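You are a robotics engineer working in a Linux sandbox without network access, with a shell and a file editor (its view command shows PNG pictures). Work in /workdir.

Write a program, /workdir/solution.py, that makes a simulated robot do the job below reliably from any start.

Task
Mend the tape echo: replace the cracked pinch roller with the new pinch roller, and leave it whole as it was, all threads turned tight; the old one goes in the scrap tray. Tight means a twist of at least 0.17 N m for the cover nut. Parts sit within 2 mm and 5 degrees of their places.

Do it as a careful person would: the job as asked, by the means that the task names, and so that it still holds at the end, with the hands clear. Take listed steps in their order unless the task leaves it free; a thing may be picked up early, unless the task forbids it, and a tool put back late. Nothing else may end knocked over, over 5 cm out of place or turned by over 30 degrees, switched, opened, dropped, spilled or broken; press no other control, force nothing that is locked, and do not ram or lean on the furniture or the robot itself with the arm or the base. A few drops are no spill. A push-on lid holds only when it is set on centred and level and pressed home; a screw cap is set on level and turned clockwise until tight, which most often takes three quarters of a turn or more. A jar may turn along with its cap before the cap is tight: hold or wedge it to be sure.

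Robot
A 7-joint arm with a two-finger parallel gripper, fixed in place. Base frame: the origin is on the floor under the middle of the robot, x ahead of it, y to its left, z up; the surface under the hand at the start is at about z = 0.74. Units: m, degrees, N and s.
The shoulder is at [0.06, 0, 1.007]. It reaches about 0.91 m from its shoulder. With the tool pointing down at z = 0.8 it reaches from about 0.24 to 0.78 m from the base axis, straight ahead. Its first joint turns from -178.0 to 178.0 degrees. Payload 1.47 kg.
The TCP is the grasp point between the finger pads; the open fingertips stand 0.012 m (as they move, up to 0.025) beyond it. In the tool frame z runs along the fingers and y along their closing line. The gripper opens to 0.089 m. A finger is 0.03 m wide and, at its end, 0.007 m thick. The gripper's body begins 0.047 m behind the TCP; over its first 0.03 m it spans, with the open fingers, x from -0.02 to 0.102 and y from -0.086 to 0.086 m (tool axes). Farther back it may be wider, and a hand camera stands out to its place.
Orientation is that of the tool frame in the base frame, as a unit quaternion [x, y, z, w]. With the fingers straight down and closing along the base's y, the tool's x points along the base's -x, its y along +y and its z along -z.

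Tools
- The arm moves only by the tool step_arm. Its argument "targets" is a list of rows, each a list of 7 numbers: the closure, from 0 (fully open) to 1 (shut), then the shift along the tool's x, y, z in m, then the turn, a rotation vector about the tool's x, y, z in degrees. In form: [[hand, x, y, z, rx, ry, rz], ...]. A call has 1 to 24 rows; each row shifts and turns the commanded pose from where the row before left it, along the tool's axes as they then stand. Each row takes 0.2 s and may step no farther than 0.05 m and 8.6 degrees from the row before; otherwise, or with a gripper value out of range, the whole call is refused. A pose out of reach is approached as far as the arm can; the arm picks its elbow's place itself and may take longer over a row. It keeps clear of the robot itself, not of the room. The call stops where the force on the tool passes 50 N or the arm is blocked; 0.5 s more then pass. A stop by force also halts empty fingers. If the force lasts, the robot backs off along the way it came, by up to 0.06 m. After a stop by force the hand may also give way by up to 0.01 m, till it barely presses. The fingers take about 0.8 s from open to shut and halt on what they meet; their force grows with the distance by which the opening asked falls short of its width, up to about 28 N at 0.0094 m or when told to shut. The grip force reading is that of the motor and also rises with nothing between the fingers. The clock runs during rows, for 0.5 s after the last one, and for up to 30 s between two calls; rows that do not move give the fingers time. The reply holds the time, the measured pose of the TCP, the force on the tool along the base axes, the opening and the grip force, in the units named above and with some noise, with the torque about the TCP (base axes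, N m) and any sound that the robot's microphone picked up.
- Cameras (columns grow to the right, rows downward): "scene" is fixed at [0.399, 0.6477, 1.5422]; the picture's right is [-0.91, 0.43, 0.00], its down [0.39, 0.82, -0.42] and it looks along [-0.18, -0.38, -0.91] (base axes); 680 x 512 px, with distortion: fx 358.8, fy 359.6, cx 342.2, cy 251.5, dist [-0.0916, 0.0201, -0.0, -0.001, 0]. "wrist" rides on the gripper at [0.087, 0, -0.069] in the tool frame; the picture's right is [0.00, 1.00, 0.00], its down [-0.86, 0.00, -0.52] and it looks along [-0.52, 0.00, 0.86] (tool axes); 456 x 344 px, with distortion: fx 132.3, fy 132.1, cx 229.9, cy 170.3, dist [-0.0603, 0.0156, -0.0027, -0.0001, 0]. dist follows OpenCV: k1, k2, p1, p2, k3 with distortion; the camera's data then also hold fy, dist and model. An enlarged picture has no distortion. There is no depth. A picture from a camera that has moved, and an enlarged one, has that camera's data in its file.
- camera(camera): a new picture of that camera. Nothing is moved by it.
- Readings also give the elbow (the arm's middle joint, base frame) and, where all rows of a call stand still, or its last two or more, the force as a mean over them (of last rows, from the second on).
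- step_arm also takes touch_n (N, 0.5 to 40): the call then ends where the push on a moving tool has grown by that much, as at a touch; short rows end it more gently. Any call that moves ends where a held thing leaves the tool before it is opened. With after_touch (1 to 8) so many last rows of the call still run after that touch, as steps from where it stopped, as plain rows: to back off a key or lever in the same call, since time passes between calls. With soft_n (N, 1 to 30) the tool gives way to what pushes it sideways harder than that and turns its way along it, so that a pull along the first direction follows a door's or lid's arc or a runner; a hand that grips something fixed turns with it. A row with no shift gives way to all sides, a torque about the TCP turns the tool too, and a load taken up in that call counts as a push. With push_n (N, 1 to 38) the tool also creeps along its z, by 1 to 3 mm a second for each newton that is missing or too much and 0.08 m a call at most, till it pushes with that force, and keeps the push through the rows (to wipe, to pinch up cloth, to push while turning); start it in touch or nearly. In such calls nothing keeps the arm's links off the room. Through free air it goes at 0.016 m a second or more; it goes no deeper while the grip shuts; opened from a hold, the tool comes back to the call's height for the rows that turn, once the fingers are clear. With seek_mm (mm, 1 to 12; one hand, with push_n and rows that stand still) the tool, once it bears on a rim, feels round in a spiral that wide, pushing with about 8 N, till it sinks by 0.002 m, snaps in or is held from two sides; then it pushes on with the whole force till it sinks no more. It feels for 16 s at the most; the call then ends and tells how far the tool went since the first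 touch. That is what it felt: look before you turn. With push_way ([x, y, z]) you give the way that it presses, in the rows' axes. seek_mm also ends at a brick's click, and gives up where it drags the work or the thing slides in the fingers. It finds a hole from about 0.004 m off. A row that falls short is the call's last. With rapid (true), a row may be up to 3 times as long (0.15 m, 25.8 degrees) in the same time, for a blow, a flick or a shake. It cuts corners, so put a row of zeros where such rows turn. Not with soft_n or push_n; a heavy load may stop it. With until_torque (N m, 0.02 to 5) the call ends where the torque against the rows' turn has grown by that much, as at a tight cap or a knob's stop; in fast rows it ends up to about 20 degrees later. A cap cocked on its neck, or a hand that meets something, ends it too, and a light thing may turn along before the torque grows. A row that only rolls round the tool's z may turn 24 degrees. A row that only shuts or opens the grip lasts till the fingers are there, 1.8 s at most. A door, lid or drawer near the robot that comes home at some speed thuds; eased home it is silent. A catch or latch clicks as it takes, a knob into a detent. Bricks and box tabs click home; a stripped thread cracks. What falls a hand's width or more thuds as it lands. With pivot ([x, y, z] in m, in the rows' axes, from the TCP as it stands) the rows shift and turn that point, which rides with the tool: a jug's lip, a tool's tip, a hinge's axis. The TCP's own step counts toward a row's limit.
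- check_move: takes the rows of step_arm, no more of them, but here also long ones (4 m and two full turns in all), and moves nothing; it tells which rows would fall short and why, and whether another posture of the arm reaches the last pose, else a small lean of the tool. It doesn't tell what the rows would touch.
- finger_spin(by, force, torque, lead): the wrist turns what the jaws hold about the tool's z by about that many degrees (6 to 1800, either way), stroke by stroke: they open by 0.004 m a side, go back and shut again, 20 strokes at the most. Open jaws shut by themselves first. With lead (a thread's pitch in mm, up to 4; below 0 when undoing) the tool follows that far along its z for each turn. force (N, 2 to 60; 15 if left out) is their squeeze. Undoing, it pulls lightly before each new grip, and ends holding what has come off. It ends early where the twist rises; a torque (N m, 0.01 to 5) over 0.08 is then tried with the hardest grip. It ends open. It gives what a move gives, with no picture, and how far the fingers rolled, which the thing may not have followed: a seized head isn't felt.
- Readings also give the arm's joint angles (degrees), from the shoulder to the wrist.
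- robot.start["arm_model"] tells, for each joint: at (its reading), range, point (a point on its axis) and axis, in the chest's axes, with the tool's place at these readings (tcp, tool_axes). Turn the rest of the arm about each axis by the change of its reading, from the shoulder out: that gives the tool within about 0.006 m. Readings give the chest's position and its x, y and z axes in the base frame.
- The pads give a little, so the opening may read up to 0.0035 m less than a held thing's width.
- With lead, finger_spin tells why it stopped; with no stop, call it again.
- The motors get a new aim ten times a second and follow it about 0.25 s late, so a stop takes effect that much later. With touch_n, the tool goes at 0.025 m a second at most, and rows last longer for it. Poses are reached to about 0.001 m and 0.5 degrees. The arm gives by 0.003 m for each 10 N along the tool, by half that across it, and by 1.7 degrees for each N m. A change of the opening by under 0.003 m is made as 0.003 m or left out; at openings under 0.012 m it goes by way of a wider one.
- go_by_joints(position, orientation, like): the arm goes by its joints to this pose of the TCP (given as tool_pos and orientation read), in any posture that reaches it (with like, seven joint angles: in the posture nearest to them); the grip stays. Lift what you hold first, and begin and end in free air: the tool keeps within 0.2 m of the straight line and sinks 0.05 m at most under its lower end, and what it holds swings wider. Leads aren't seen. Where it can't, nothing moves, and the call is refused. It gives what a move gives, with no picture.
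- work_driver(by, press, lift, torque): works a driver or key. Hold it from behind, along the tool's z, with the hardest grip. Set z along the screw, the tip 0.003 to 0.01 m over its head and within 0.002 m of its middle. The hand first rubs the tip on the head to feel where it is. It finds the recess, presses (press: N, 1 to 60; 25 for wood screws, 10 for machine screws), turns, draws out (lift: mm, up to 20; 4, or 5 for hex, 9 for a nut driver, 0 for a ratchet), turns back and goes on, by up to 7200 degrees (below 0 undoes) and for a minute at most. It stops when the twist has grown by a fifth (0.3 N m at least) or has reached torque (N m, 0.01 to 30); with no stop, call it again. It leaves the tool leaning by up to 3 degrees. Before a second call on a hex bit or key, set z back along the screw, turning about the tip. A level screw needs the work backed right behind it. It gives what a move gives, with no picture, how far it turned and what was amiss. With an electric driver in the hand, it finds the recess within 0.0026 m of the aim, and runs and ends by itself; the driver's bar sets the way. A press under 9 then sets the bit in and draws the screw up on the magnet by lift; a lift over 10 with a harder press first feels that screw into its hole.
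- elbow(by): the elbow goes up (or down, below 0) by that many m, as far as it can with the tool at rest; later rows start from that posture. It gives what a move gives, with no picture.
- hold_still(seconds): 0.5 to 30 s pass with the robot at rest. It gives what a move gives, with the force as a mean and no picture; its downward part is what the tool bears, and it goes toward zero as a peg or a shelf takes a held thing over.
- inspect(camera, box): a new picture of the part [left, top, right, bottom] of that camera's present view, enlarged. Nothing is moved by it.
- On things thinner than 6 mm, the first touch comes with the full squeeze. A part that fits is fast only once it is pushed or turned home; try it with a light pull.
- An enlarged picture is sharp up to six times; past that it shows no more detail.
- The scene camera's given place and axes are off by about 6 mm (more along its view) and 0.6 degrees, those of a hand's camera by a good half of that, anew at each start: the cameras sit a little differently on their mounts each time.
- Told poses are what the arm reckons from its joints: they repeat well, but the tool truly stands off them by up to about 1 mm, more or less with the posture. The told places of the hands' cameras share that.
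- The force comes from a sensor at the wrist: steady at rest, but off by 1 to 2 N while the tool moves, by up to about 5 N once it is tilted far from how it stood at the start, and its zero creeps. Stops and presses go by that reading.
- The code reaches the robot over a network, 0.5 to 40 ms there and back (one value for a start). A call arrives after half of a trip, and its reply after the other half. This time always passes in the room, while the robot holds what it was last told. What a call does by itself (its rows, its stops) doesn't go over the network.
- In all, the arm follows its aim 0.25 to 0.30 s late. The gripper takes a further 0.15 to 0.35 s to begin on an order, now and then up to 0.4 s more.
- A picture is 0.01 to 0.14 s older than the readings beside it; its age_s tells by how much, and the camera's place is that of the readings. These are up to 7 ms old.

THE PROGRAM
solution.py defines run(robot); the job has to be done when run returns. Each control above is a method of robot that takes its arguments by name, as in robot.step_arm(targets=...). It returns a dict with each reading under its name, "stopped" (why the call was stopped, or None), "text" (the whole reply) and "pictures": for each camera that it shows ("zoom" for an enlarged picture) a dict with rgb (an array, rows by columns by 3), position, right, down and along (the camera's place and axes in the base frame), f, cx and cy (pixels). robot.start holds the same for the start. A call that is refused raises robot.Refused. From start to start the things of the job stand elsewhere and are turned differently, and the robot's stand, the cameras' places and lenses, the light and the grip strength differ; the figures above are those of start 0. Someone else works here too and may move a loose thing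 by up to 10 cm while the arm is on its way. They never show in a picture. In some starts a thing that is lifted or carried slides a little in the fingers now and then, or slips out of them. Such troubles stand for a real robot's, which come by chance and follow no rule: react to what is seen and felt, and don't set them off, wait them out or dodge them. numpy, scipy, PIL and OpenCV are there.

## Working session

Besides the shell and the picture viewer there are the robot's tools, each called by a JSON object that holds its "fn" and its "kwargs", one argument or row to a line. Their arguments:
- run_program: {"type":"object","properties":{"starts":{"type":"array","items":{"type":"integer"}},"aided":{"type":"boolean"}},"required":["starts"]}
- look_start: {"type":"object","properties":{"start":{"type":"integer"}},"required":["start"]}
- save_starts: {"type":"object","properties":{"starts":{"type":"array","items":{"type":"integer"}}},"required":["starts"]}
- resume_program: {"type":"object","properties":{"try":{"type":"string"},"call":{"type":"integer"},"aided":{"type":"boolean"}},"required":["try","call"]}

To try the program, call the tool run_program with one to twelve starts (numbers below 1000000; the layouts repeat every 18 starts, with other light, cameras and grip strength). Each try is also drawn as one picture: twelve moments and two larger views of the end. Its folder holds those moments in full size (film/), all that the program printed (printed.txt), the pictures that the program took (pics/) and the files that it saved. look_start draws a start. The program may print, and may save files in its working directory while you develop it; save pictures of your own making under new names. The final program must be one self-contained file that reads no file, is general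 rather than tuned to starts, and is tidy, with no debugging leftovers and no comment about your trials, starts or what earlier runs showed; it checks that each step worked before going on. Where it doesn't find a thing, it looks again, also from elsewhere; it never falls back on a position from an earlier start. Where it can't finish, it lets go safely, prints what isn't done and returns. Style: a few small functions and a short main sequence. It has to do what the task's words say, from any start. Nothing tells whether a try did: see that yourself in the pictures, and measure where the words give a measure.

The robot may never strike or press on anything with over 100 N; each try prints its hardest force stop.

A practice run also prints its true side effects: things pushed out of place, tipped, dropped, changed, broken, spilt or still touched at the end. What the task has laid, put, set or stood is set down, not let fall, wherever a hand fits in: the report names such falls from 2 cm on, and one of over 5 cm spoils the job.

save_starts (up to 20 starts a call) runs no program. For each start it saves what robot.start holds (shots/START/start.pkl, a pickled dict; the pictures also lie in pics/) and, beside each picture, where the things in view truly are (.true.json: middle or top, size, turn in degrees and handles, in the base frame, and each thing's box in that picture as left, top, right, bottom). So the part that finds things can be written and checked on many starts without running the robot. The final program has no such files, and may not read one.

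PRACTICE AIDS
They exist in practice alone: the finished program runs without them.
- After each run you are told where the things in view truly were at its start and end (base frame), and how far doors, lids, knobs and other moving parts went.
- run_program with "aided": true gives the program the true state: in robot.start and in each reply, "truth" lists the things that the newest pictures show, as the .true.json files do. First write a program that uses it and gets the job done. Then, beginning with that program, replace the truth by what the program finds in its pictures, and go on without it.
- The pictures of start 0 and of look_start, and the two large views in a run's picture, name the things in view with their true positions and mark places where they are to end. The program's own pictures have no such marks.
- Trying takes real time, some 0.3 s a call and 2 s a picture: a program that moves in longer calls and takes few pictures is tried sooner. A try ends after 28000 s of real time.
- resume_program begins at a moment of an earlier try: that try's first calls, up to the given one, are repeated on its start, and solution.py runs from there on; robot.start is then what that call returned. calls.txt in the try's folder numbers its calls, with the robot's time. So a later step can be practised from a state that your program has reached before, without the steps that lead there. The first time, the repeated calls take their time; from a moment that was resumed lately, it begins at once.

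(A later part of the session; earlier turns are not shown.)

```bash
cd /workdir && sed -n 1,420p dev/main.py
```

```text
"""Replace the pinch roller of a tape echo.

Things are found by matching their outlines in the wrist camera's pictures, and
set down or fitted by touch. A step that goes amiss looks for its part anew.
Lengths are in metres, angles in degrees, heights of things above the table.
"""
from collections import Counter, namedtuple
from contextlib import suppress
from dataclasses import dataclass
from itertools import product

import cv2
import numpy as np
from scipy.optimize import least_squares
from scipy.spatial.transform import Rotation

UP = np.array([0.0, 0.0, 1.0])
SHOULDER = np.array([0.06, 0.0, 1.007])
WRIST, WRIST_REACH = 0.25, 0.69         # wrist behind the TCP, and from the shoulder
FULL_OPENING = 0.0888
FINGERTIP, HALF_FINGER = 0.0249, 0.015  # tip beyond the TCP when gripping; half its width
SHUT_TIP = 0.0243
OVERLOOK, SURVEY, LOOKOUT = 0.175, 0.24, 0.36   # heights of the TCP for a view of a part, the echo, the table
TALLEST, CLEARANCE = 0.28, 0.012        # height allowed for what is not known; room kept on the way
CROWDING = ((0, 50), (0.004, 8), (0.008, 4), (0.016, 2), (0.032, 1))   # cost of coming so near to something
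LIKENESS = 0.45                         # least quality of a match
LEANS = (-30, 54)                       # of the hand, that keep it clear of the table
TWIST = 0.28                            # N m, for the cover nut
CELL = 0.004
PLAN = np.stack(np.meshgrid(*[np.arange(-0.9, 1.0, CELL)] * 2, indexing="ij"), -1)

Pose = namedtuple("Pose", "p R")
Hold = namedtuple("Hold", "offset tilt")    # a part's middle in the tool's axes; the lean that sets it upright
Stance = namedtuple("Stance", "middle yaw lean offset")     # of the hand about a part's middle


class Setback(Exception):
    """The step at hand went amiss and has to begin anew."""


# ---------------------------------------------------------------- geometry

def unit(v):
    return v / (np.linalg.norm(v, axis=-1, keepdims=True) + 1e-12)


def wrap(angle):
    return (angle + 180) % 360 - 180


def turn(rotvec):
    return Rotation.from_rotvec(rotvec, degrees=True).as_matrix()


def heading(v):
    return np.degrees(np.arctan2(v[1], v[0]))


def azimuth(p):
    return heading(p[:2] - SHOULDER[:2])


def outward(yaw, p):
    """Of a yaw and its opposite, the one that points away from the robot at p."""
    return yaw if abs(wrap(yaw - azimuth(p))) <= 90 else yaw + 180


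def slant(R):
    return np.degrees(np.arccos(np.clip(R[2, 2], -1, 1)))


def tool_axes(yaw, lean):
    """Fingers down and closing level, the camera's side toward `yaw` and raised by `lean`."""
    return turn(yaw * UP) @ np.diag([1.0, -1.0, -1.0]) @ turn([0, lean, 0])


def at(xy, z):
    return np.concatenate([xy[..., :2], np.broadcast_to(z, xy.shape[:-1])[..., None]], -1)


def square(half, step):
    side = np.arange(-half, half + step / 2, step)
    return at(np.stack(np.meshgrid(side, side), -1).reshape(-1, 2), 0.0)


def cell(p):
    return tuple(np.moveaxis(np.clip(np.rint((p[..., :2] - PLAN[0, 0]) / CELL), 0, len(PLAN) - 1).astype(int), -1, 0))


def depth(cells):
    """How far inside the marked region of the plan each cell lies."""
    return CELL * cv2.distanceTransform(cells.astype(np.uint8), cv2.DIST_L2, 5)


def hull(cells):
    corners = cv2.convexHull(cv2.findNonZero(cells.astype(np.uint8)))
    return cv2.fillConvexPoly(np.zeros(cells.shape, np.uint8), corners, 1) > 0


def widened(heights, margin):
    return cv2.dilate(heights, cv2.getStructuringElement(cv2.MORPH_ELLIPSE, (2 * round(margin / CELL) + 1,) * 2))


def peaks(score, places, count, apart):
    """Indices of the best scores whose places lie apart."""
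    score, best = score.copy(), []
    while len(best) < count and np.isfinite(score).any():
        best.append(np.argmax(score))
        score[np.linalg.norm(places - places[best[-1]], axis=-1) < apart] = -np.inf
    return best


# ---------------------------------------------------------------- the things
# An outline is an array of rows: a point on an edge, and the edge's direction there.

def arc(radius, z, count, spread=180):
    a = np.radians(spread * ((2 * np.arange(count) + 1) / count - 1))
    return np.stack([radius * np.cos(a), radius * np.sin(a), z + 0 * a, -np.sin(a), np.cos(a), 0 * a], -1)


def line(a, b, count):
    a, b = np.array(a, float), np.array(b, float)
    return np.array([[*(a + (b - a) * (i + 0.5) / count), *unit(b - a)] for i in range(count)])


def oblong(x0, x1, y0, y1, z, count, corner=0.004):
    return np.vstack([line((x0 + corner, y, z), (x1 - corner, y, z), 2 * count) for y in (y0, y1)]
                     + [line((x, y0 + corner, z), (x, y1 - corner, z), count) for x in (x0, x1)])


def drum(radius, near, far, *rings):
    """A round part as an eye on its +x side sees it, with rings (radius, z) on the near face."""
    return np.vstack([arc(radius, near, 30), arc(radius, far, 10, 75)]
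                     + [line((0, y, near), (0, y, far), 3) for y in (radius, -radius)]
                     + [arc(*ring, 20 // len(rings)) for ring in rings])


@dataclass(eq=False)
class Thing:
    name: str
    span: float                 # width of the view that shows it well
    top: np.ndarray             # outline from above
    under: np.ndarray = None    # outline from below, for round parts; its last ring tells it from the top
    width: float = 0.0
    height: float = 0.0
    tint: str = None
    seat: tuple = None          # its middle when in place, in the echo's axes
    perch: tuple = None         # where it waits meanwhile: on the tape window, or on the cover there
    proud: float = 0.0          # how far above its seat it rests until pressed or turned home

    @property
    def round(self):
        return self.under is not None

    def rest(self, R):
        """Height of the middle above what the thing lies on."""
        angle = np.radians(slant(R))
        return (self.height * abs(np.cos(angle)) + self.width * np.sin(angle)) / 2

    def placed(self, p, R, eye, shape=None):
        """Points and directions of the outline that faces the eye, at one or many places."""
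        outline = self.top
        if self is COVER:       # its rim is seen below the walls that face the eye
            rim = outline[np.abs(outline[:, :2]).max(1) > 0.01]
            walls = rim[:, :3] * (1 - rim[:, 3:]) * (1, 1, 0)
            rim[(((eye - p).reshape(-1, 3).mean(0) @ R - rim[:, :3]) * walls).sum(1) > 0, 2] -= self.height
            outline = np.vstack([outline, rim])
        if self.round:
            outline, axis = (self.top, R[:, 2]) if np.mean((eye - p) @ R[:, 2]) > 0 else (self.under, -R[:, 2])
            side = unit(np.cross(axis, eye - p))
            R = np.stack([np.cross(side, axis), side, axis + 0 * side], -1)
        outline, axes = outline if shape is None else shape, np.swapaxes(R, -1, -2)
        return p[..., None, :] + outline[:, :3] @ axes, outline[:, 3:] @ axes


# The echo's axes stand on the table under its stud, x along the cover and y to the rear.
SPINDLE = (0.0502, -0.006)
ECHO_BLOCKS = [                 # x from, to, y from, to, top
    (-0.025, 0.085, -0.06, -0.04, 0.045),       # knobs
    (-0.124, 0.124, -0.045, 0.117, 0.0655),     # deck
    (-0.081, 0.081, -0.024, 0.024, 0.069),      # plate
    (-0.099, 0.099, 0.047, 0.105, 0.074),       # window
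    (-0.068, -0.015, -0.001, 0.015, 0.088),     # heads
    (0.046, 0.054, -0.010, 0.012, 0.1),         # spindle and capstan
    (-0.004, 0.004, -0.004, 0.004, 0.121)]      # stud
TRAY_BLOCKS = [(-0.05, 0.05, -0.043, 0.043, 0.026), (-0.044, 0.044, -0.037, 0.037, 0.004)]
COVER_BLOCK = (-0.085, 0.085, -0.028, 0.028)
DECK = oblong(-0.118, 0.118, -0.038, 0.1123, 0.0655, 10)
PLATE = oblong(-0.0811, 0.0811, -0.0234, 0.0252, 0.0688, 8)
WINDOW = oblong(-0.099, 0.099, 0.0485, 0.105, 0.074, 6)
ROLLER_FACE = drum(0.01145, 0.0068, -0.0068, (0.00524, 0.0071), (0.00326, 0.0071))
HUES = np.float32([[1, 0, 0], [-1, -1, 1], [0, 1, 0]])
TINTS = {"black": ((-0.15, -0.25), (0.17, 0.15)), "steel": ((-0.3, -0.4), (0.2, 0.4)),     # least and most
         "orange": ((0.17, -0.65), (0.6, -0.12)), "brass": ((0, -2), (0.45, -0.42)),        # red and blue
         "blue": ((-0.6, 0.08), (-0.1, 0.6)), "red": ((0.4, -0.5), (1.8, 0.1))}

ECHO = Thing("tape echo", 0.26, np.vstack([DECK, WINDOW, oblong(*COVER_BLOCK, 0.108, 8)]))
ECHO_FRONT = Thing("tape echo", 0.25, np.vstack([DECK[DECK[:, 1] < 0.04], PLATE[PLATE[:, 1] < 0.025]]))
ECHO_REAR = Thing("tape echo", 0.25, np.vstack([DECK[DECK[:, 1] > 0.0], WINDOW]))
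TRAY = Thing("scrap tray", 0.18, oblong(-0.0505, 0.0505, -0.043, 0.043, 0.023, 8, 0.012), tint="red")
COVER = Thing("head cover", 0.22, np.vstack([oblong(*COVER_BLOCK, 0.021, 10), arc(0.0037, 0.021, 8)]),
              None, 0.056, 0.042, "blue", (0, 0, 0.087), (0, 0.076, 0.074))
NUT = Thing("cover nut", 0.09, drum(0.0116, 0.007, -0.0026, (0.00326, 0.007)),
            drum(0.0116, 0.0026, -0.007, (0.00326, 0.007), (0.0065, 0.007)),
            0.023, 0.014, "brass", (0, 0, 0.115), (-0.035, 0.076, 0.074), 0.006)
CAP = Thing("roller cap", 0.09, drum(0.0093, 0.0047, -0.0053, (0.0068, 0.0055)),
            drum(0.0093, 0.0053, -0.0047, (0.0032, 0.0053)),
            0.019, 0.011, "steel", (*SPINDLE, 0.096), (0.05, 0.076, 0.116), 0.0015)
OLD_ROLLER = Thing("cracked roller", 0.09, ROLLER_FACE, ROLLER_FACE, 0.023, 0.014, "orange", (*SPINDLE, 0.083))
NEW_ROLLER = Thing("new roller", 0.09, ROLLER_FACE, ROLLER_FACE, 0.023, 0.014, "black", (*SPINDLE, 0.083))

# A mark is a hue (weights of red, green and blue), the points that have it and those that lack it.
COVER_MARK = ((-1, 0, 1), [oblong(x, x + 0.05, -0.016, 0.016, 0, 5, 0) for x in (-0.075, 0.025)],
              [arc(0.004, 0, 8), oblong(-0.105, 0.105, -0.06, 0.06, 0, 12, 0)])
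MARKS = {ECHO: COVER_MARK,
         COVER: (*COVER_MARK[:2], COVER_MARK[2][1:]),
         TRAY: ((1, -1, 0), [arc(0.02, 0, 12), oblong(-0.04, 0.04, -0.033, 0.033, 0, 5, 0)],
                [oblong(-0.07, 0.07, -0.062, 0.062, 0, 8, 0)])}


def lying(tilts, step):
    return [turn(yaw * UP) @ turn([0, tilt, 0]) for tilt in tilts for yaw in range(0, 360, step)]


UPRIGHT, UPSIDE_DOWN, ON_EDGE = lying([0], 360), lying([180], 360), lying([90], 20)
ASKEW = [(0, 0), (0, -8), (0, 8), (-18, 0), (18, 0), (-36, 0), (36, 0)]     # roll and pitch of a fallen cover
LEANING = lying([25, 55, 125, 155], 36)


# ---------------------------------------------------------------- seeing

class View:
    """A picture without distortion, its camera corrected by the error of the mount."""

    def __init__(self, picture, mount):
        self.rgb = picture["rgb"].astype(np.float32)
        self.f, self.centre = picture["f"], np.array([picture["cx"], picture["cy"]])
        self.told = np.array(picture["position"]), np.array([picture[k] for k in ("right", "down", "along")])
        self.remount(mount)

    def remount(self, mount):
        eye, axes = self.told
        self.eye, self.axes = eye + mount[:3] @ axes, turn(mount[3:]) @ axes
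        return self

    def project(self, points):
        v = (points - self.eye) @ self.axes.T
        return self.centre + self.f * v[..., :2] / np.maximum(v[..., 2:], 1e-3)

    def shows(self, uv):
        return ((uv > 1) & (uv < np.array(self.rgb.shape[1::-1]) - 2)).all(-1)

    def pixel(self, uv):
        return tuple(np.moveaxis(np.clip(np.rint(uv[..., ::-1]), 0, np.array(self.rgb.shape[:2]) - 1).astype(int), -1, 0))

    def sample(self, uv, image=None):
        count = uv.size // 2
        flat = np.resize(np.clip(uv, -9, 9999).astype(np.float32), (count // 1024 + 1, 1024, 2))
        out = cv2.remap(self.rgb if image is None else image, flat, None, cv2.INTER_LINEAR,
                        borderMode=cv2.BORDER_REPLICATE)
        return out.reshape(-1, 3)[:count].reshape(*uv.shape[:-1], 3)

    def colour(self, points):
        """Logarithms of red over green, blue over green, and green."""
        return np.log(self.sample(self.project(points)) + 6) @ HUES

    def expanse(self, points):
        """The pixels of the even surface, lit or shaded, on which most of these points lie."""
        uv = self.project(points)
        seeds = self.pixel(uv[self.shows(uv)])
        colour = cv2.GaussianBlur(np.log(self.rgb + 6) @ HUES, (0, 0), 0.8)
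        if len(seeds[0]) < len(points) / 2:
            return np.zeros(colour.shape[:2], bool)
        change = np.linalg.norm(np.concatenate(np.gradient(colour * (3, 1.5, 1), axis=(0, 1)), -1), axis=-1)
        red, blue, light = np.moveaxis(cv2.GaussianBlur(colour, (0, 0), 1.5) - np.median(colour[seeds], 0), -1, 0)
        even = (change < 0.035 + 1.3 * np.median(change[seeds])) & (np.hypot((red + 0.05 * light) / 0.08, (blue - 0.1 * light) / 0.115) < 1)
        count, patches = cv2.connectedComponents(cv2.morphologyEx(even.astype(np.uint8), cv2.MORPH_OPEN, None), None, 4)
        chosen = np.bincount(patches[seeds], minlength=count) > 0.04 * len(seeds[0])
        return cv2.morphologyEx((chosen[patches] & (patches > 0)).astype(np.uint8), cv2.MORPH_CLOSE, None) > 0

    def strokes(self, points, directions):
        uv = self.project(points)
        along = unit(self.project(points + 1e-4 * directions) - uv)
        return uv, along, along[..., ::-1] * [1, -1]

    def shares(self, points):
        """Each point's share of an outline: less where many crowd together in the picture."""
        uv = self.project(points.reshape(-1, *points.shape[-2:]).mean(0))
        apart = np.linalg.norm(uv[:, None] - uv, axis=-1)
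        room = 1 / np.exp(-(apart / (0.08 * apart.max() + 1e-6)) ** 2).sum(1)
        return room / room.sum()

    def contrast(self, points, directions, blur):
        """From 0 to 1: how much the colour changes across each outline rather than along it."""
        image = cv2.GaussianBlur(self.rgb, (0, 0), blur)
        uv, along, across = self.strokes(points, directions)

        def step(way):
            a, b = self.sample(uv + blur * way, image), self.sample(uv - blur * way, image)
            return np.linalg.norm(a - b, axis=-1) / (40 + (a + b).mean(-1))

        excess = np.maximum(step(across) - step(along), 0)
        return (excess / (excess + 0.06) * self.shows(uv)) @ self.shares(points)

    def edges(self, points, directions, reach):
        """For each point of an outline: the edge nearby, its normal and how distinct it is."""
        uv, along, across = self.strokes(points, directions)
        steps = np.linspace(-1, 1, 21)
        normal = across[:, None]
        probes = [uv[:, None] + reach * steps[:, None] * normal + k * along[:, None] for k in (-1.5, 0, 1.5)]
        rise = np.linalg.norm(np.mean([self.sample(q + normal) - self.sample(q - normal) for q in probes], 0), axis=-1)
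        peak = (rise[:, 1:-1] >= rise[:, :-2]) & (rise[:, 1:-1] >= rise[:, 2:])
        best = 1 + np.argmax(peak * rise[:, 1:-1] * np.exp(-2 * steps[1:-1] ** 2), 1)
        a, b, c = (rise[np.arange(len(uv)), best + k] for k in (-1, 0, 1))
        shift = steps[best] + 0.1 * np.clip(0.5 * (a - c) / np.minimum(a - 2 * b + c, -1e-6), -1, 1)
        weight = b ** 2 / (b ** 2 + (4 + 0.08 * self.sample(uv).mean(-1)) ** 2)
        return uv + reach * shift[:, None] * across, across, weight * self.shows(uv) * peak.any(1)


def refine(view, thing, start, slack, axes):
    """Draw an outline onto the edges nearby; slack says how freely it shifts and turns in these axes."""
    def pose(x):
        return Pose(start.p + axes @ (x * slack)[:3], turn(axes @ (x * slack)[3:]) @ start.R)

    def misfit(x):
        return ((view.project(thing.placed(*pose(x), view.eye)[0]) - uv) * normal).sum(-1)

    x = np.zeros(6)
    for reach in (9, 7, 5, 3, 3):
        uv, normal, weight = view.edges(*thing.placed(*pose(x), view.eye), reach)
        for _ in range(3):
            error = misfit(x)
            slope = np.stack([(misfit(x + 1e-3 * e) - error) / 1e-3 for e in np.eye(6)])
            trust = 0.3 * weight / (1 + (error / (0.3 * reach)) ** 2)
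            x = x - np.linalg.solve((slope * trust) @ slope.T + np.eye(6), slope @ (trust * error) + x)
    return pose(x), weight * np.exp(-misfit(x) ** 2 / 2) @ view.shares(thing.placed(*pose(x), view.eye)[0])


def best_fit(fits):
    return max(fits, key=lambda fit: fit[1])


def match(view, thing, tries, step, slack, axes=np.eye(3)):
    """The best pose near any of the tries (places `step` apart, axes), and its quality from 0 to 1."""
    blur = max(1.2, 0.6 * step * view.f / np.linalg.norm(tries[0][0].mean(0) - view.eye))
    scores = [view.contrast(*thing.placed(places, R, view.eye), blur) for places, R in tries]
    starts = [(score[i], Pose(places[i], R)) for score, (places, R) in zip(scores, tries)
              for i in peaks(score, places, 1 + 3 // len(tries), 1.5 * step)]
    best = sorted(starts, key=lambda start: -start[0])[:4]
    return best_fit(refine(view, thing, pose, slack, axes) for _, pose in best)


def marked(view, mark, z):
    """The poses at which a mark stands out most on the plane at this height."""
    hue, having, lacking = mark
    uv, places, yaws = view.project(at(PLAN, z)), at(PLAN, z).reshape(-1, 3), range(0, 180, 10)
    plan = np.log(view.sample(uv) + 6) @ np.float32(hue)

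    def mean(points, yaw):
        kernel = np.zeros((81, 81), np.float32)
        cells = np.rint(points[:, :3] @ turn(yaw * UP)[:2].T / CELL + 40).astype(int)
        np.add.at(kernel, tuple(cells.T), 1 / len(points))
        return cv2.filter2D(plan, -1, kernel).ravel()

    score = np.array([np.min([mean(group, yaw) for group in having], 0)
                      - np.max([mean(group, yaw) for group in lacking], 0) for yaw in yaws])
    ahead = view.shows(uv) & (PLAN[..., 0] > 0) & (np.abs(np.linalg.norm(PLAN, axis=-1) - 0.6) < 0.35)
    best = np.where(ahead.ravel(), score.max(0), -9)
    return [Pose(places[i], turn(yaws[score[:, i].argmax()] * UP))
            for i in peaks(best, places, 2, 0.06) if best[i] > 0.4]


# ---------------------------------------------------------------- the arm

class Arm:
    """Moves in the base frame, the fingers closing level, and notices when its load is gone."""

    def __init__(self, robot):
        self.robot, self.state = robot, robot.start
        self.closure, self.load, self.hold, self.mount = 0.0, None, None, np.zeros(6)
        self.sounds, self.lost = "", None
        self.lens = robot.start["pictures"]["wrist"]
        view = View(self.lens, self.mount)
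        self.eye, self.sight = (view.eye - self.p) @ self.R, view.axes @ self.R

    @property
    def p(self):
        return np.array(self.state["tool_pos"])

    @property
    def R(self):
        return Rotation.from_quat(self.state["orientation"]).as_matrix()

    @property
    def yaw(self):
        return heading(self.R[:, 1]) + 90

    @property
    def lean(self):
        return np.degrees(np.arctan2(self.R[2, 0], -self.R[2, 2]))

    @property
    def opening(self):
        return self.state["gripper_width"]

    def call(self, name, **arguments):
        """Run a control that moves the arm; returns why it stopped, if it did."""
        self.state = getattr(self.robot, name)(**arguments)
        self.sounds += str(self.state.get("heard") or "")
        if self.load and self.opening < self.load.width - 0.01:
            self.lost, self.load = self.load, None
            raise Setback(f"the {self.lost.name} has left the fingers")
        return self.state["stopped"] or ""

    def held_pose(self):
        return Pose(self.p + self.R @ self.hold.offset, self.R @ tool_axes(0, self.hold.tilt).T)

    def unwind(self, z):
        """Rise and take the plain posture: elbow up, the camera facing away from the robot."""
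        self.move(at(self.p, max(z, self.p[2])))
```

```bash
cd /workdir && sed -n 420,860p dev/main.py
```

```text
        self.move(at(self.p, max(z, self.p[2])))
        way = float(azimuth(self.p))
        orientation = Rotation.from_matrix(tool_axes(way, 0)).as_quat().tolist()
        with suppress(self.robot.Refused):
            self.call("go_by_joints", position=self.p.tolist(), orientation=orientation, like=[way, 0, 0, 90, 0, 90, 0])

    def course(self, p, yaw, lean, step, sweep=8):
        """Poses from here straight to a goal, turning the way round that keeps the last joint in its range."""
        swing = 0.0
        if yaw is not None:
            swing = wrap(azimuth(p) - azimuth(self.p)) - wrap(azimuth(p) - yaw) + self.state["joint angles"][6]
            swing += wrap(yaw - self.yaw - swing)
        tip = 0.0 if lean is None else lean - self.lean
        count = int(max(np.linalg.norm(p - self.p) / step, np.hypot(swing, tip) / sweep)) + 1
        return [Pose(self.p + k * (p - self.p), tool_axes(self.yaw + k * swing, self.lean + k * tip))
                for k in np.arange(1, count + 1) / count]

    def rows(self, course):
        return [[self.closure, *((b.p - a.p) @ a.R).tolist(),
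                 *Rotation.from_matrix(a.R.T @ b.R).as_rotvec(degrees=True).tolist()]
                for a, b in zip([Pose(self.p, self.R)] + course, course)]

    def still(self, count):
        return [[self.closure, 0, 0, 0, 0, 0, 0]] * count

    def follow(self, course, **feel):
        """Go along a course and come to rest; returns whether a touch ended the move."""
        rows = self.rows(course) + self.still(0 if feel else 2)
        for first in range(0, len(rows), 24):
            stopped = self.call("step_arm", targets=rows[first:first + 24], **feel)
            if stopped and "touch_n" not in feel:
                raise Setback("the arm was stopped on its way")
            if stopped:
                return True
        return False

    def move(self, p, yaw=None, lean=None, step=0.02, **feel):
        return self.follow(self.course(p, yaw, lean, step), **feel)

    def lower(self, p, yaw, lean, step=0.006, within=0.002):
        """Go to a pose through what should be free air."""
        if self.move(p, yaw, lean, step, touch_n=5) and np.linalg.norm(self.p - p) > within:
            raise Setback("something is in the hand's way")

    def settle(self, p, yaw, lean):
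        for _ in range(3):
            if np.linalg.norm((self.p - p)[:2]) > 0.0003:
                self.move(p, yaw, lean)

    def feel_down(self, z, step=0.002):
        return self.move(at(self.p, z), step=step, touch_n=2.5)

    def reaches(self, p, yaw, lean):
        return "fall short" not in self.robot.check_move(targets=self.rows(self.course(p, yaw, lean, 0.15, 30)))["text"]

    def grip(self, opening):
        self.load, self.closure = None, 1 - opening / FULL_OPENING
        self.call("step_arm", targets=self.still(1))

    def enlarge(self, middle, zoom):
        """A part of the wrist camera's view, its place reckoned from that of the TCP."""
        size = np.array(self.lens["rgb"].shape[1::-1])
        half = size / 2 / np.clip(zoom, 1, 6)
        middle = np.clip(np.multiply(middle, size), half, size - half)
        box = np.rint([*(middle - half), *(middle + half)]).astype(int).tolist()
        picture = self.robot.inspect(camera="wrist", box=box)["pictures"]["zoom"]
        position = self.p + self.sight @ self.eye @ [picture[k] for k in ("right", "down", "along")]
        return View(dict(picture, position=position), self.mount)

    def look(self, place=None, span=None):
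        """The wrist camera's whole view, or the part of it that spans so much about a place."""
        if place is None:
            return self.enlarge((0.5, 0.5), 1)
        v, size = self.sight @ ((place - self.p) @ self.R - self.eye), self.lens["rgb"].shape[1::-1]
        ray, f = v[:2] / max(v[2], 0.01), self.lens["f"]
        middle = (self.lens["cx"], self.lens["cy"]) + f * ray / (1 - self.lens["dist"][0] * min(ray @ ray, 1.5))
        return self.enlarge(middle / size, size[1] * v[2] / (f * span * np.sqrt(1 + ray @ ray)))


def slab(x0, x1, half, z):
    x, y = np.meshgrid(np.linspace(x0, x1, int((x1 - x0) / 0.01) + 2), np.linspace(-half, half, int(half / 0.005) + 2))
    return at(np.stack([x.ravel(), y.ravel()], -1), z)


def hand_shape(opening):
    """Points on the fronts of the fingertips, fingers, knuckles, body, camera and wrist, in the tool's axes."""
    return [slab(-0.015, 0.015, opening / 2 + 0.008, FINGERTIP), slab(-0.016, 0.016, opening / 2 + 0.016, 0.0),
            slab(-0.019, 0.019, opening / 2 + 0.042, -0.018), slab(-0.04, 0.04, 0.07, -0.047),
            slab(0.04, 0.11, 0.03, -0.047), np.vstack([slab(-0.07, 0.07, 0.07, z) for z in (-0.14, -0.2, -0.26)])]


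# ---------------------------------------------------------------- the bench

class Bench:
    """What is known of the table and of the things on it."""

    def __init__(self):
        self.table, self.echo, self.grey = 0.74, None, None
        self.poses, self.missing = {}, {}       # things as last seen; where those not seen were last
        self.failures = []                      # stances that came to nothing
        self.searches = Counter()               # searches in vain, for each thing
        self.before = None                      # stance and view of the last survey of the echo
        self.bound = np.full(PLAN.shape[:2], TALLEST)

    def on_echo(self, point):
        return Pose(self.echo.p + self.echo.R @ point, self.echo.R)

    def fitting_yaw(self, part):
        """The hand's yaw over the echo: closing across the cover, and along it beside the capstan."""
        return outward(heading(self.echo.R[:, 0 if part is COVER else 1]), self.echo.p)

    def seated(self, part):
        pose = self.poses.get(part)
        off = pose and np.abs(pose.p - self.on_echo(part.seat).p)
        return pose and np.hypot(*off[:2]) < 0.003 and off[2] < 0.005 + part.proud and slant(pose.R) < 8

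    def lose(self, thing, place):
        self.poses.pop(thing, None)
        self.missing[thing] = place

    def move_echo(self, pose):
        """Note the echo's pose; what lies on it has gone along."""
        spin = pose.R @ self.echo.R.T
        for thing, (p, R) in self.poses.items():
            if p[2] > self.table + 0.06:
                self.poses[thing] = Pose(pose.p + spin @ (p - self.echo.p), spin @ R)
        self.echo = pose

    def relief(self, xy, but=None):
        """Height of the table, echo, tray or cover at each place."""
        blocks = [(self.poses[TRAY], block) for block in TRAY_BLOCKS if TRAY in self.poses]
        blocks += [(self.echo, block) for block in ECHO_BLOCKS]
        if COVER in self.poses and but is not COVER:
            blocks.append((self.poses[COVER], (*COVER_BLOCK, COVER.height / 2)))
        z = np.full(xy.shape[:-1], self.table)
        for (p, R), (x0, x1, y0, y1, top) in blocks:
            x, y = np.moveaxis((xy[..., :2] - p[:2]) @ R[:2, :2], -1, 0)
            inside = (x > x0) & (x < x1) & (y > y0) & (y < y1)
            z[inside] = (p[2] + top + x * R[2, 0] + y * R[2, 1])[inside]
        return z

    def map_table(self, view):
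        """Nothing stands so high at a place that it would hide bare table that the view shows."""
        round_echo = np.vstack([oblong(-0.12 - d, 0.12 + d, -0.05 - d, 0.11 + d, 0, 25) for d in (0.02, 0.035, 0.05)])
        bare = view.expanse(ECHO.placed(*self.echo, None, round_echo)[0])
        for height in np.arange(0, TALLEST, 0.01):
            uv = view.project(at(PLAN, self.table + height))
            clear = view.shows(uv) & bare[view.pixel(uv)]
            self.bound[clear] = np.minimum(self.bound[clear], height)

    def tabletop(self):
        return hull((self.bound == 0) | (self.relief(PLAN) > self.table))

    def heights(self, but=None):
        """How high things stand, or may stand, at each cell of the plan."""
        z, top = np.maximum(self.relief(PLAN, but), self.relief(PLAN, COVER)), self.tabletop()
        known = self.relief(PLAN) > self.table
        for part, (p, _) in self.poses.items():
            spot = np.linalg.norm(PLAN - p[:2], axis=-1) < 0.014
            known |= spot
            if part.round and part is not but:
                z[spot] = np.maximum(z[spot], p[2] + 0.012)
        aisle = hull(top | (np.linalg.norm(PLAN, axis=-1) < 0.1)) & (depth(top) < 0.02)
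        return np.where(aisle | (depth(~known) < 0.016), z, self.table + self.bound)

    def free_spots(self, near):
        """Places on the table with room all round, far from the edge and within easy reach; the best first."""
        inside = depth(self.tabletop())
        room = np.minimum(depth(self.heights() == self.table), inside)
        strain = np.maximum(np.abs(np.linalg.norm(PLAN - SHOULDER[:2], axis=-1) - 0.47) - 0.1, 0)
        score = (np.minimum(room, 0.08) + 0.3 * np.minimum(inside, 0.12)
                 - 0.15 * np.linalg.norm(PLAN - near[:2], axis=-1) - 0.5 * strain)
        places, score = at(PLAN, self.table)[room > 0.035], score[room > 0.035]
        if not len(places):
            raise Setback("no free spot is seen on the table")
        return places[peaks(score, places, 4, 0.08)]

    def failed(self, place, like=None):
        """How many stances have come to nothing at a place; or how many of them were like this one."""
        return sum(np.linalg.norm(tried.middle - place) < 0.02 for tried in self.failures
                   if not like or abs(wrap(tried.yaw - like.yaw)) < 45 and abs(tried.offset - like.offset)[0] < 0.02)

    def doubt(self, thing, place):
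        """What speaks against a thing being at a place: failed grips, the echo, other parts, knobs, clutter."""
        level = self.relief(place) - self.table
        doubt = 0.1 * self.failed(place) + 0.5 * (place[2] - self.table < level - 0.04)
        if thing.round:
            doubt += 0.3 * any(np.linalg.norm(place - p) < 0.012 for other, (p, _) in self.poses.items() if other.round)
            doubt += 0.3 * np.isclose(level, ECHO_BLOCKS[0][4])
            doubt += 0.15 * (thing in self.missing and level == 0 and self.bound[cell(place)] > 0.015)
        return doubt

    def has_tint(self, view, thing, pose):
        if thing.round:
            patch = np.vstack([arc(0.37 * thing.width, 0.45 * thing.height, 16), arc(thing.width / 2, 0, 6, 60)])
        else:
            patch = thing.top * [0.7, 0.7, 1, 1, 1, 1]
        tint = np.median(view.colour(thing.placed(*pose, view.eye, patch)[0]), 0)[:2] - self.grey
        return (np.clip(tint, *TINTS[thing.tint]) == tint).all()


# ---------------------------------------------------------------- getting about

def glide(arm, bench, p, yaw=None, lean=0):
    """Go to a pose, or to as near above it as is clear. A load is kept low, so that it cannot fall far."""
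    shape = hand_shape(arm.opening)
    if arm.load:
        half = (COVER_BLOCK[1] if arm.load is COVER else arm.load.width / 2, arm.load.width / 2)
        underside = slab(-half[0], half[0], half[1], -arm.load.height / 2)
        shape.append(arm.hold.offset + underside @ tool_axes(0, arm.hold.tilt))
    heights = bench.heights() if bench.echo else bench.table + bench.bound
    ground = widened(np.maximum(heights, bench.table + TRAY_BLOCKS[0][4]), CLEARANCE) + CLEARANCE
    course = [Pose(arm.p, arm.R)] + arm.course(at(p, arm.p[2]), yaw, lean, 0.015 if arm.load else 0.03)
    z = np.array([arm.p[2] + (ground[cell(points)] - points[:, 2]).max()
                  for points in (here + np.vstack(shape) @ R.T for here, R in course)])
    z = z.clip(0 if arm.load else min(arm.p[2], p[2]))
    end = max(z[-1], p[2])
    z[0], z[-1] = max(z[0], arm.p[2]), end
    z = (z - 0.02 * np.abs(np.arange(len(z))[:, None] - np.arange(len(z)))).max(1)
    legs = [np.arange(arm.p[2] + 0.02, z[0] + 0.018, 0.02).clip(max=z[0]), *z[1:-1, None],
            np.arange(z[-1], end - 0.018, -0.02).clip(min=end)]
    arm.follow([Pose(at(here, height), R) for (here, R), heights in zip(course, legs) for height in heights])


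def hover(arm, bench, place, height, yaw=None):
    """Stand over a place, or as near as the arm reaches and leaning to see it."""
    way, z = place[:2] - SHOULDER[:2], bench.table + height
    far, limit = np.linalg.norm(way), np.sqrt(WRIST_REACH ** 2 - (z + WRIST - SHOULDER[2]) ** 2)
    glide(arm, bench, at(SHOULDER[:2] + unit(way) * np.clip(far, 0.3, limit), z),
          azimuth(place) if yaw is None else yaw, np.clip(150 * (far - limit - 0.03), 0, 25))


# ---------------------------------------------------------------- finding

def sight(view, thing, guess, rise=0.0004, reach=None, trust=0.04):
    """The pose of a thing near a guess and the quality; rise says how unsure its height is."""
    if thing.round:
        return sight_round(view, thing, guess, rise, reach or 0.009, trust)
    reach, tip = reach or 0.015, 1.0 if thing is COVER else 0.0
    step, yaws = min(reach / 5, 0.006), range(-180, 180, 4) if thing is ECHO else range(-88, 90, 4)
    tries = [(guess.p + square(reach, step), turn((heading(guess.R[:, 0]) + yaw) * UP)) for yaw in yaws]
    pose, quality = match(view, thing, tries, step, np.array([0.005, 0.005, rise, tip, tip, 3]))
    if thing is not COVER or quality > 0.87:
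        return pose, quality
    loose = np.array([0.005, 0.005, 0.01, 8, 8, 3])
    tries = [(guess.p + square(0.021, 0.003) + lift * UP, turn(yaw * UP) @ pose.R @ turn([roll, pitch, 0]))
             for lift, yaw, (roll, pitch) in product((-0.01, 0, 0.012), (-3, 3), ASKEW)]
    askew = refine(view, thing, match(view, thing, tries, 0.003, loose)[0], loose, np.eye(3))
    return askew if askew[1] > quality + 0.02 else (pose, quality)


def sight_round(view, thing, guess, rise, reach, trust):
    """The pose of a round part, however it lies, and the quality; trust favours the guessed attitude."""
    def best(attitudes, tip):
        base = guess.p - thing.rest(guess.R) * UP + square(reach, 0.0015)
        tries = [(base + thing.rest(R) * UP, R) for R in attitudes]
        return match(view, thing, tries, 0.0015, np.array([0.005, 0.005, rise, tip, tip, 8]))

    groups = [([R for R in attitudes if thing.top is not thing.under or R[2, 2] > -0.1], tip)
              for attitudes, tip in ((UPRIGHT, 0.5), (UPSIDE_DOWN, 0.5), (ON_EDGE, 0.5), (LEANING, 8))]
    fits = [(best(attitudes, tip), tip) for attitudes, tip in groups if attitudes]
    odds = [quality - 0.012 * tip + trust * (pose.R[:, 2] @ guess.R[:, 2] > 0.95) for (pose, quality), tip in fits]
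    (pose, quality), tip = fits[np.argmax(odds)]
    if thing.top is thing.under or abs(unit(view.eye - pose.p) @ pose.R[:, 2]) < 0.3:
        return pose, quality
    other = best([pose.R @ turn([180, 0, 0])], tip)
    over, under = sorted([(pose, quality), other], key=lambda fit: (fit[0].p - view.eye) @ fit[0].R[:, 2])
    telltale = view.contrast(*thing.placed(*under[0], view.eye, thing.under[-10:]), 1.3)
    return under if telltale + trust * (under[0].R[:, 2] @ guess.R[:, 2]) > 0.45 else over


def recognise(view, bench, thing, guess, rise=0.0004, trust=0.04):
    """The pose of a thing near a guess and its merit: how well it stands out, 0 if shape or colour are wrong."""
    pose, quality = sight(view, thing, guess, max(rise, 0.003 * (thing is COVER)), trust=trust)
    if quality < LIKENESS or not bench.has_tint(view, thing, pose):
        return pose, 0
    points, directions = thing.placed(*pose, view.eye)
    pattern = [view.contrast(pose.p + scale * (points - pose.p), directions, 1.5) for scale in (0.65, 0.8, 1.3, 1.5)]
    return pose, quality - np.mean(pattern)


def examine(arm, bench, thing, guess, within=0.03):
    """Look for a thing where it is thought to be; note and return its pose, or None."""
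    view = arm.look(guess.p, thing.span)
    (p, R), merit = recognise(view, bench, thing, guess, trust=0.15)
    if not merit or np.linalg.norm(p - guess.p) > within:
        return None
    rise = p[2] - guess.p[2]
    if abs(rise) < 0.004 and R[:, 2] @ guess.R[:, 2] > 0.999:     # one view tells little of a height
        p = p - rise * (p - view.eye) / (p - view.eye)[2]
    bench.poses[thing] = Pose(p, R)
    return bench.poses[thing]


def suspects(arm, bench, thing):
    """The likeliest poses of a thing in all that the wrist camera sees."""
    view = arm.look()
    bench.map_table(view)
    if not thing.round:
        heights = (0.02,) if thing is TRAY else (0.11, COVER.height)
        return [Pose(at(p, bench.table + z - (z if thing is TRAY else thing.height / 2)), R)
                for z in heights for p, R in marked(view, MARKS[thing], bench.table + z)]
    ground = arm.p + square(0.45, 0.0025)
    ground = at(ground, bench.relief(ground))[depth(~bench.tabletop())[cell(ground)] < 0.02]
    tiles = [arm.enlarge((u, v), 2.8) for v in (0.16, 0.45) for u in (0.2, 0.5, 0.8)]
    attitudes = [UPRIGHT] + [ON_EDGE[:9:2]] * (thing in bench.missing)
    return [pose for some in attitudes for pose in likeliest(bench, thing, tiles, ground, some)]


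def likeliest(bench, part, views, ground, attitudes):
    """The few poses on the ground at which the views show most of a part's outline, in its colour."""
    found = []
    for view in views:
        base = ground[view.shows(view.project(ground))]
        for R in attitudes if len(base) else []:
            places = base + part.rest(R) * UP
            score = view.contrast(*part.placed(places, R, view.eye), 1.3)
            poses = [(score[i], Pose(places[i], R)) for i in peaks(score, places, 8, 0.015)]
            found += [(score - bench.doubt(part, pose.p), pose) for score, pose in poses
                      if bench.has_tint(view, part, pose)]
    if not found:
        return []
    score, poses = zip(*found)
    return [poses[i] for i in peaks(np.array(score), np.array([pose.p for pose in poses]), 4, 0.02)]


def nearby(arm, bench, part):
    """The likeliest poses of a part, however it lies, close to where it was last."""
    ground = bench.missing[part] + square(0.05, 0.002)
    ground = at(ground, bench.relief(ground))
    hover(arm, bench, ground.mean(0), OVERLOOK)
    return likeliest(bench, part, [arm.look(ground.mean(0), 0.3)], ground, UPRIGHT + ON_EDGE[:9])


def changes(arm, bench, thing):
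    """Poses of a thing at the places that look different since the last survey of the echo."""
    stance, before = bench.before
    arm.grip(FULL_OPENING)
    glide(arm, bench, *stance)
    arm.settle(*stance)
    view, blur = arm.look(), np.ones((3, 3))
    change = np.maximum(view.rgb - cv2.dilate(before.rgb, blur), cv2.erode(before.rgb, blur) - view.rgb).clip(0)
    change = cv2.GaussianBlur(change.max(-1) / (40 + (view.rgb + before.rgb).mean(-1)), (0, 0), 2.5)
    places = stance[0] + square(0.3, 0.002)
    places = at(places, bench.relief(places) + thing.height / 2)[bench.tabletop()[cell(places)]]
    uv = view.project(places)
    score = change[view.pixel(uv)] * view.shows(uv) * ~hidden(bench, view.eye, places)
    return [Pose(places[i], np.eye(3)) for i in peaks(score, places, 5, 0.02) if score[i] > 0.04]


def hidden(bench, eye, places):
    """Whether the echo, tray or cover stands between an eye and each place."""
    sight_lines = places + np.arange(0.01, 0.2, 0.01)[:, None, None] * unit(eye - places)
    return (bench.relief(sight_lines) > sight_lines[..., 2]).any(0)


def pin_down(arm, bench, thing, pose):
    """Look at a thing from two sides: the pose where the lines of sight meet, and its merit."""
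    across, eyes, merits = [], [], []
    for swing in (-50, 50):
        hover(arm, bench, pose.p, OVERLOOK, azimuth(pose.p) + swing)
        view = arm.look(pose.p, 1.2 * thing.span)
        pose, merit = recognise(view, bench, thing, pose, 0.004 * (thing is not TRAY))
        if not merit:
            return pose, 0
        bench.map_table(arm.look())
        ray = unit(pose.p - view.eye)
        across.append(np.eye(3) - np.outer(ray, ray))
        eyes.append(across[-1] @ view.eye)
        merits.append(merit)
    p, miss = np.linalg.lstsq(np.vstack(across), np.concatenate(eyes), rcond=None)[:2]
    level = bench.table if thing is TRAY else bench.relief(p) + thing.rest(pose.R)
    resting = abs(p[2] - level) < thing.span / 30
    merit = (miss.sum() < (thing.span / 40) ** 2) * np.mean(merits) - 0.15 * (not resting) - bench.doubt(thing, p)
    return Pose(at(p, level) if resting else p, pose.R), merit


def likeliest_of(arm, bench, thing, guesses, standard):
    """The pose of a thing if it is seen at one of the guesses, with this merit at least."""
    seen = [recognise(arm.look(guess.p, thing.span), bench, thing, guess) for guess in guesses]
    rated = [(merit - bench.doubt(thing, pose.p), pose) for pose, merit in seen]
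    for merit, pose in sorted(rated, key=lambda entry: -entry[0])[:2]:
        if merit > standard - 0.1:
            pose, merit = pin_down(arm, bench, thing, pose)
            if merit > standard:
                return pose
    return None


def search(arm, bench, thing):
    """Search for a thing: where the echo's surroundings have changed, where it was last, and all round."""
    last = [bench.missing[thing]] if thing in bench.missing else []
    for guesses, standard in ((changes, 0.2), (nearby, 0.3)) if last and thing.round and bench.before else ():
        pose = likeliest_of(arm, bench, thing, guesses(arm, bench, thing), standard)
        if pose:
            return pose
    around = [bench.on_echo((x, y, 0)).p for x, y in ((0, 0), (0, 0.22), (-0.25, 0), (0.25, 0), (0, -0.15))]
    for place in last + around:
        hover(arm, bench, place, LOOKOUT)
        pose = likeliest_of(arm, bench, thing, suspects(arm, bench, thing), 0.44 - 0.05 * min(bench.searches[thing], 4))
        if pose:
            return pose
    bench.searches[thing] += 1
    raise Setback(f"the {thing.name} is not to be seen")


def survey(arm, bench):
    """Look the echo over from above, and keep the view to tell later where a part has fallen."""
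    arm.grip(FULL_OPENING)
    hover(arm, bench, bench.on_echo((0, 0.01, 0)).p, SURVEY, bench.fitting_yaw(NUT))
    bench.move_echo(check_echo(arm, bench))
    bench.before = (arm.p, arm.yaw, arm.lean), arm.look()


def find(arm, bench, thing):
    """The pose of a thing, seen afresh where it was last or else searched for."""
    if thing in bench.poses:
        last = bench.poses[thing].p
        if last[2] < bench.table + 0.06 or not examine(arm, bench, thing, bench.poses[thing]):
            hover(arm, bench, last, OVERLOOK)
            if not examine(arm, bench, thing, bench.poses[thing]):
                bench.lose(thing, last)
    if thing not in bench.poses:
        bench.poses[thing] = search(arm, bench, thing)
    return bench.poses[thing]


def find_echo(arm, bench):
    """Find the shut echo by its blue cover, from where the scene camera shows it or from elsewhere."""
    size = arm.robot.start["pictures"]["scene"]["rgb"].shape[1::-1]
    scene = View(arm.robot.inspect(camera="scene", box=[0, 0, *size])["pictures"]["zoom"], np.zeros(6))
    top = bench.table + NUT.seat[2]
    places = [pose.p for pose in marked(scene, COVER_MARK, top)[:1]]
    for place in places + [SHOULDER + turn(way * UP) @ (0.5, 0, 0) for way in (20, 65, -25, 45, 0, -65)]:
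        hover(arm, bench, place, LOOKOUT)
        for p, R in marked(arm.look(), COVER_MARK, top):
            hover(arm, bench, p, LOOKOUT)
            pose, quality = sight(arm.look(p, 0.3), ECHO, Pose(at(p, bench.table), R), 0.01, 0.02)
            if quality > LIKENESS:
                return Pose(at(pose.p, bench.table), pose.R)
    raise Setback("the tape echo is not to be seen")
```

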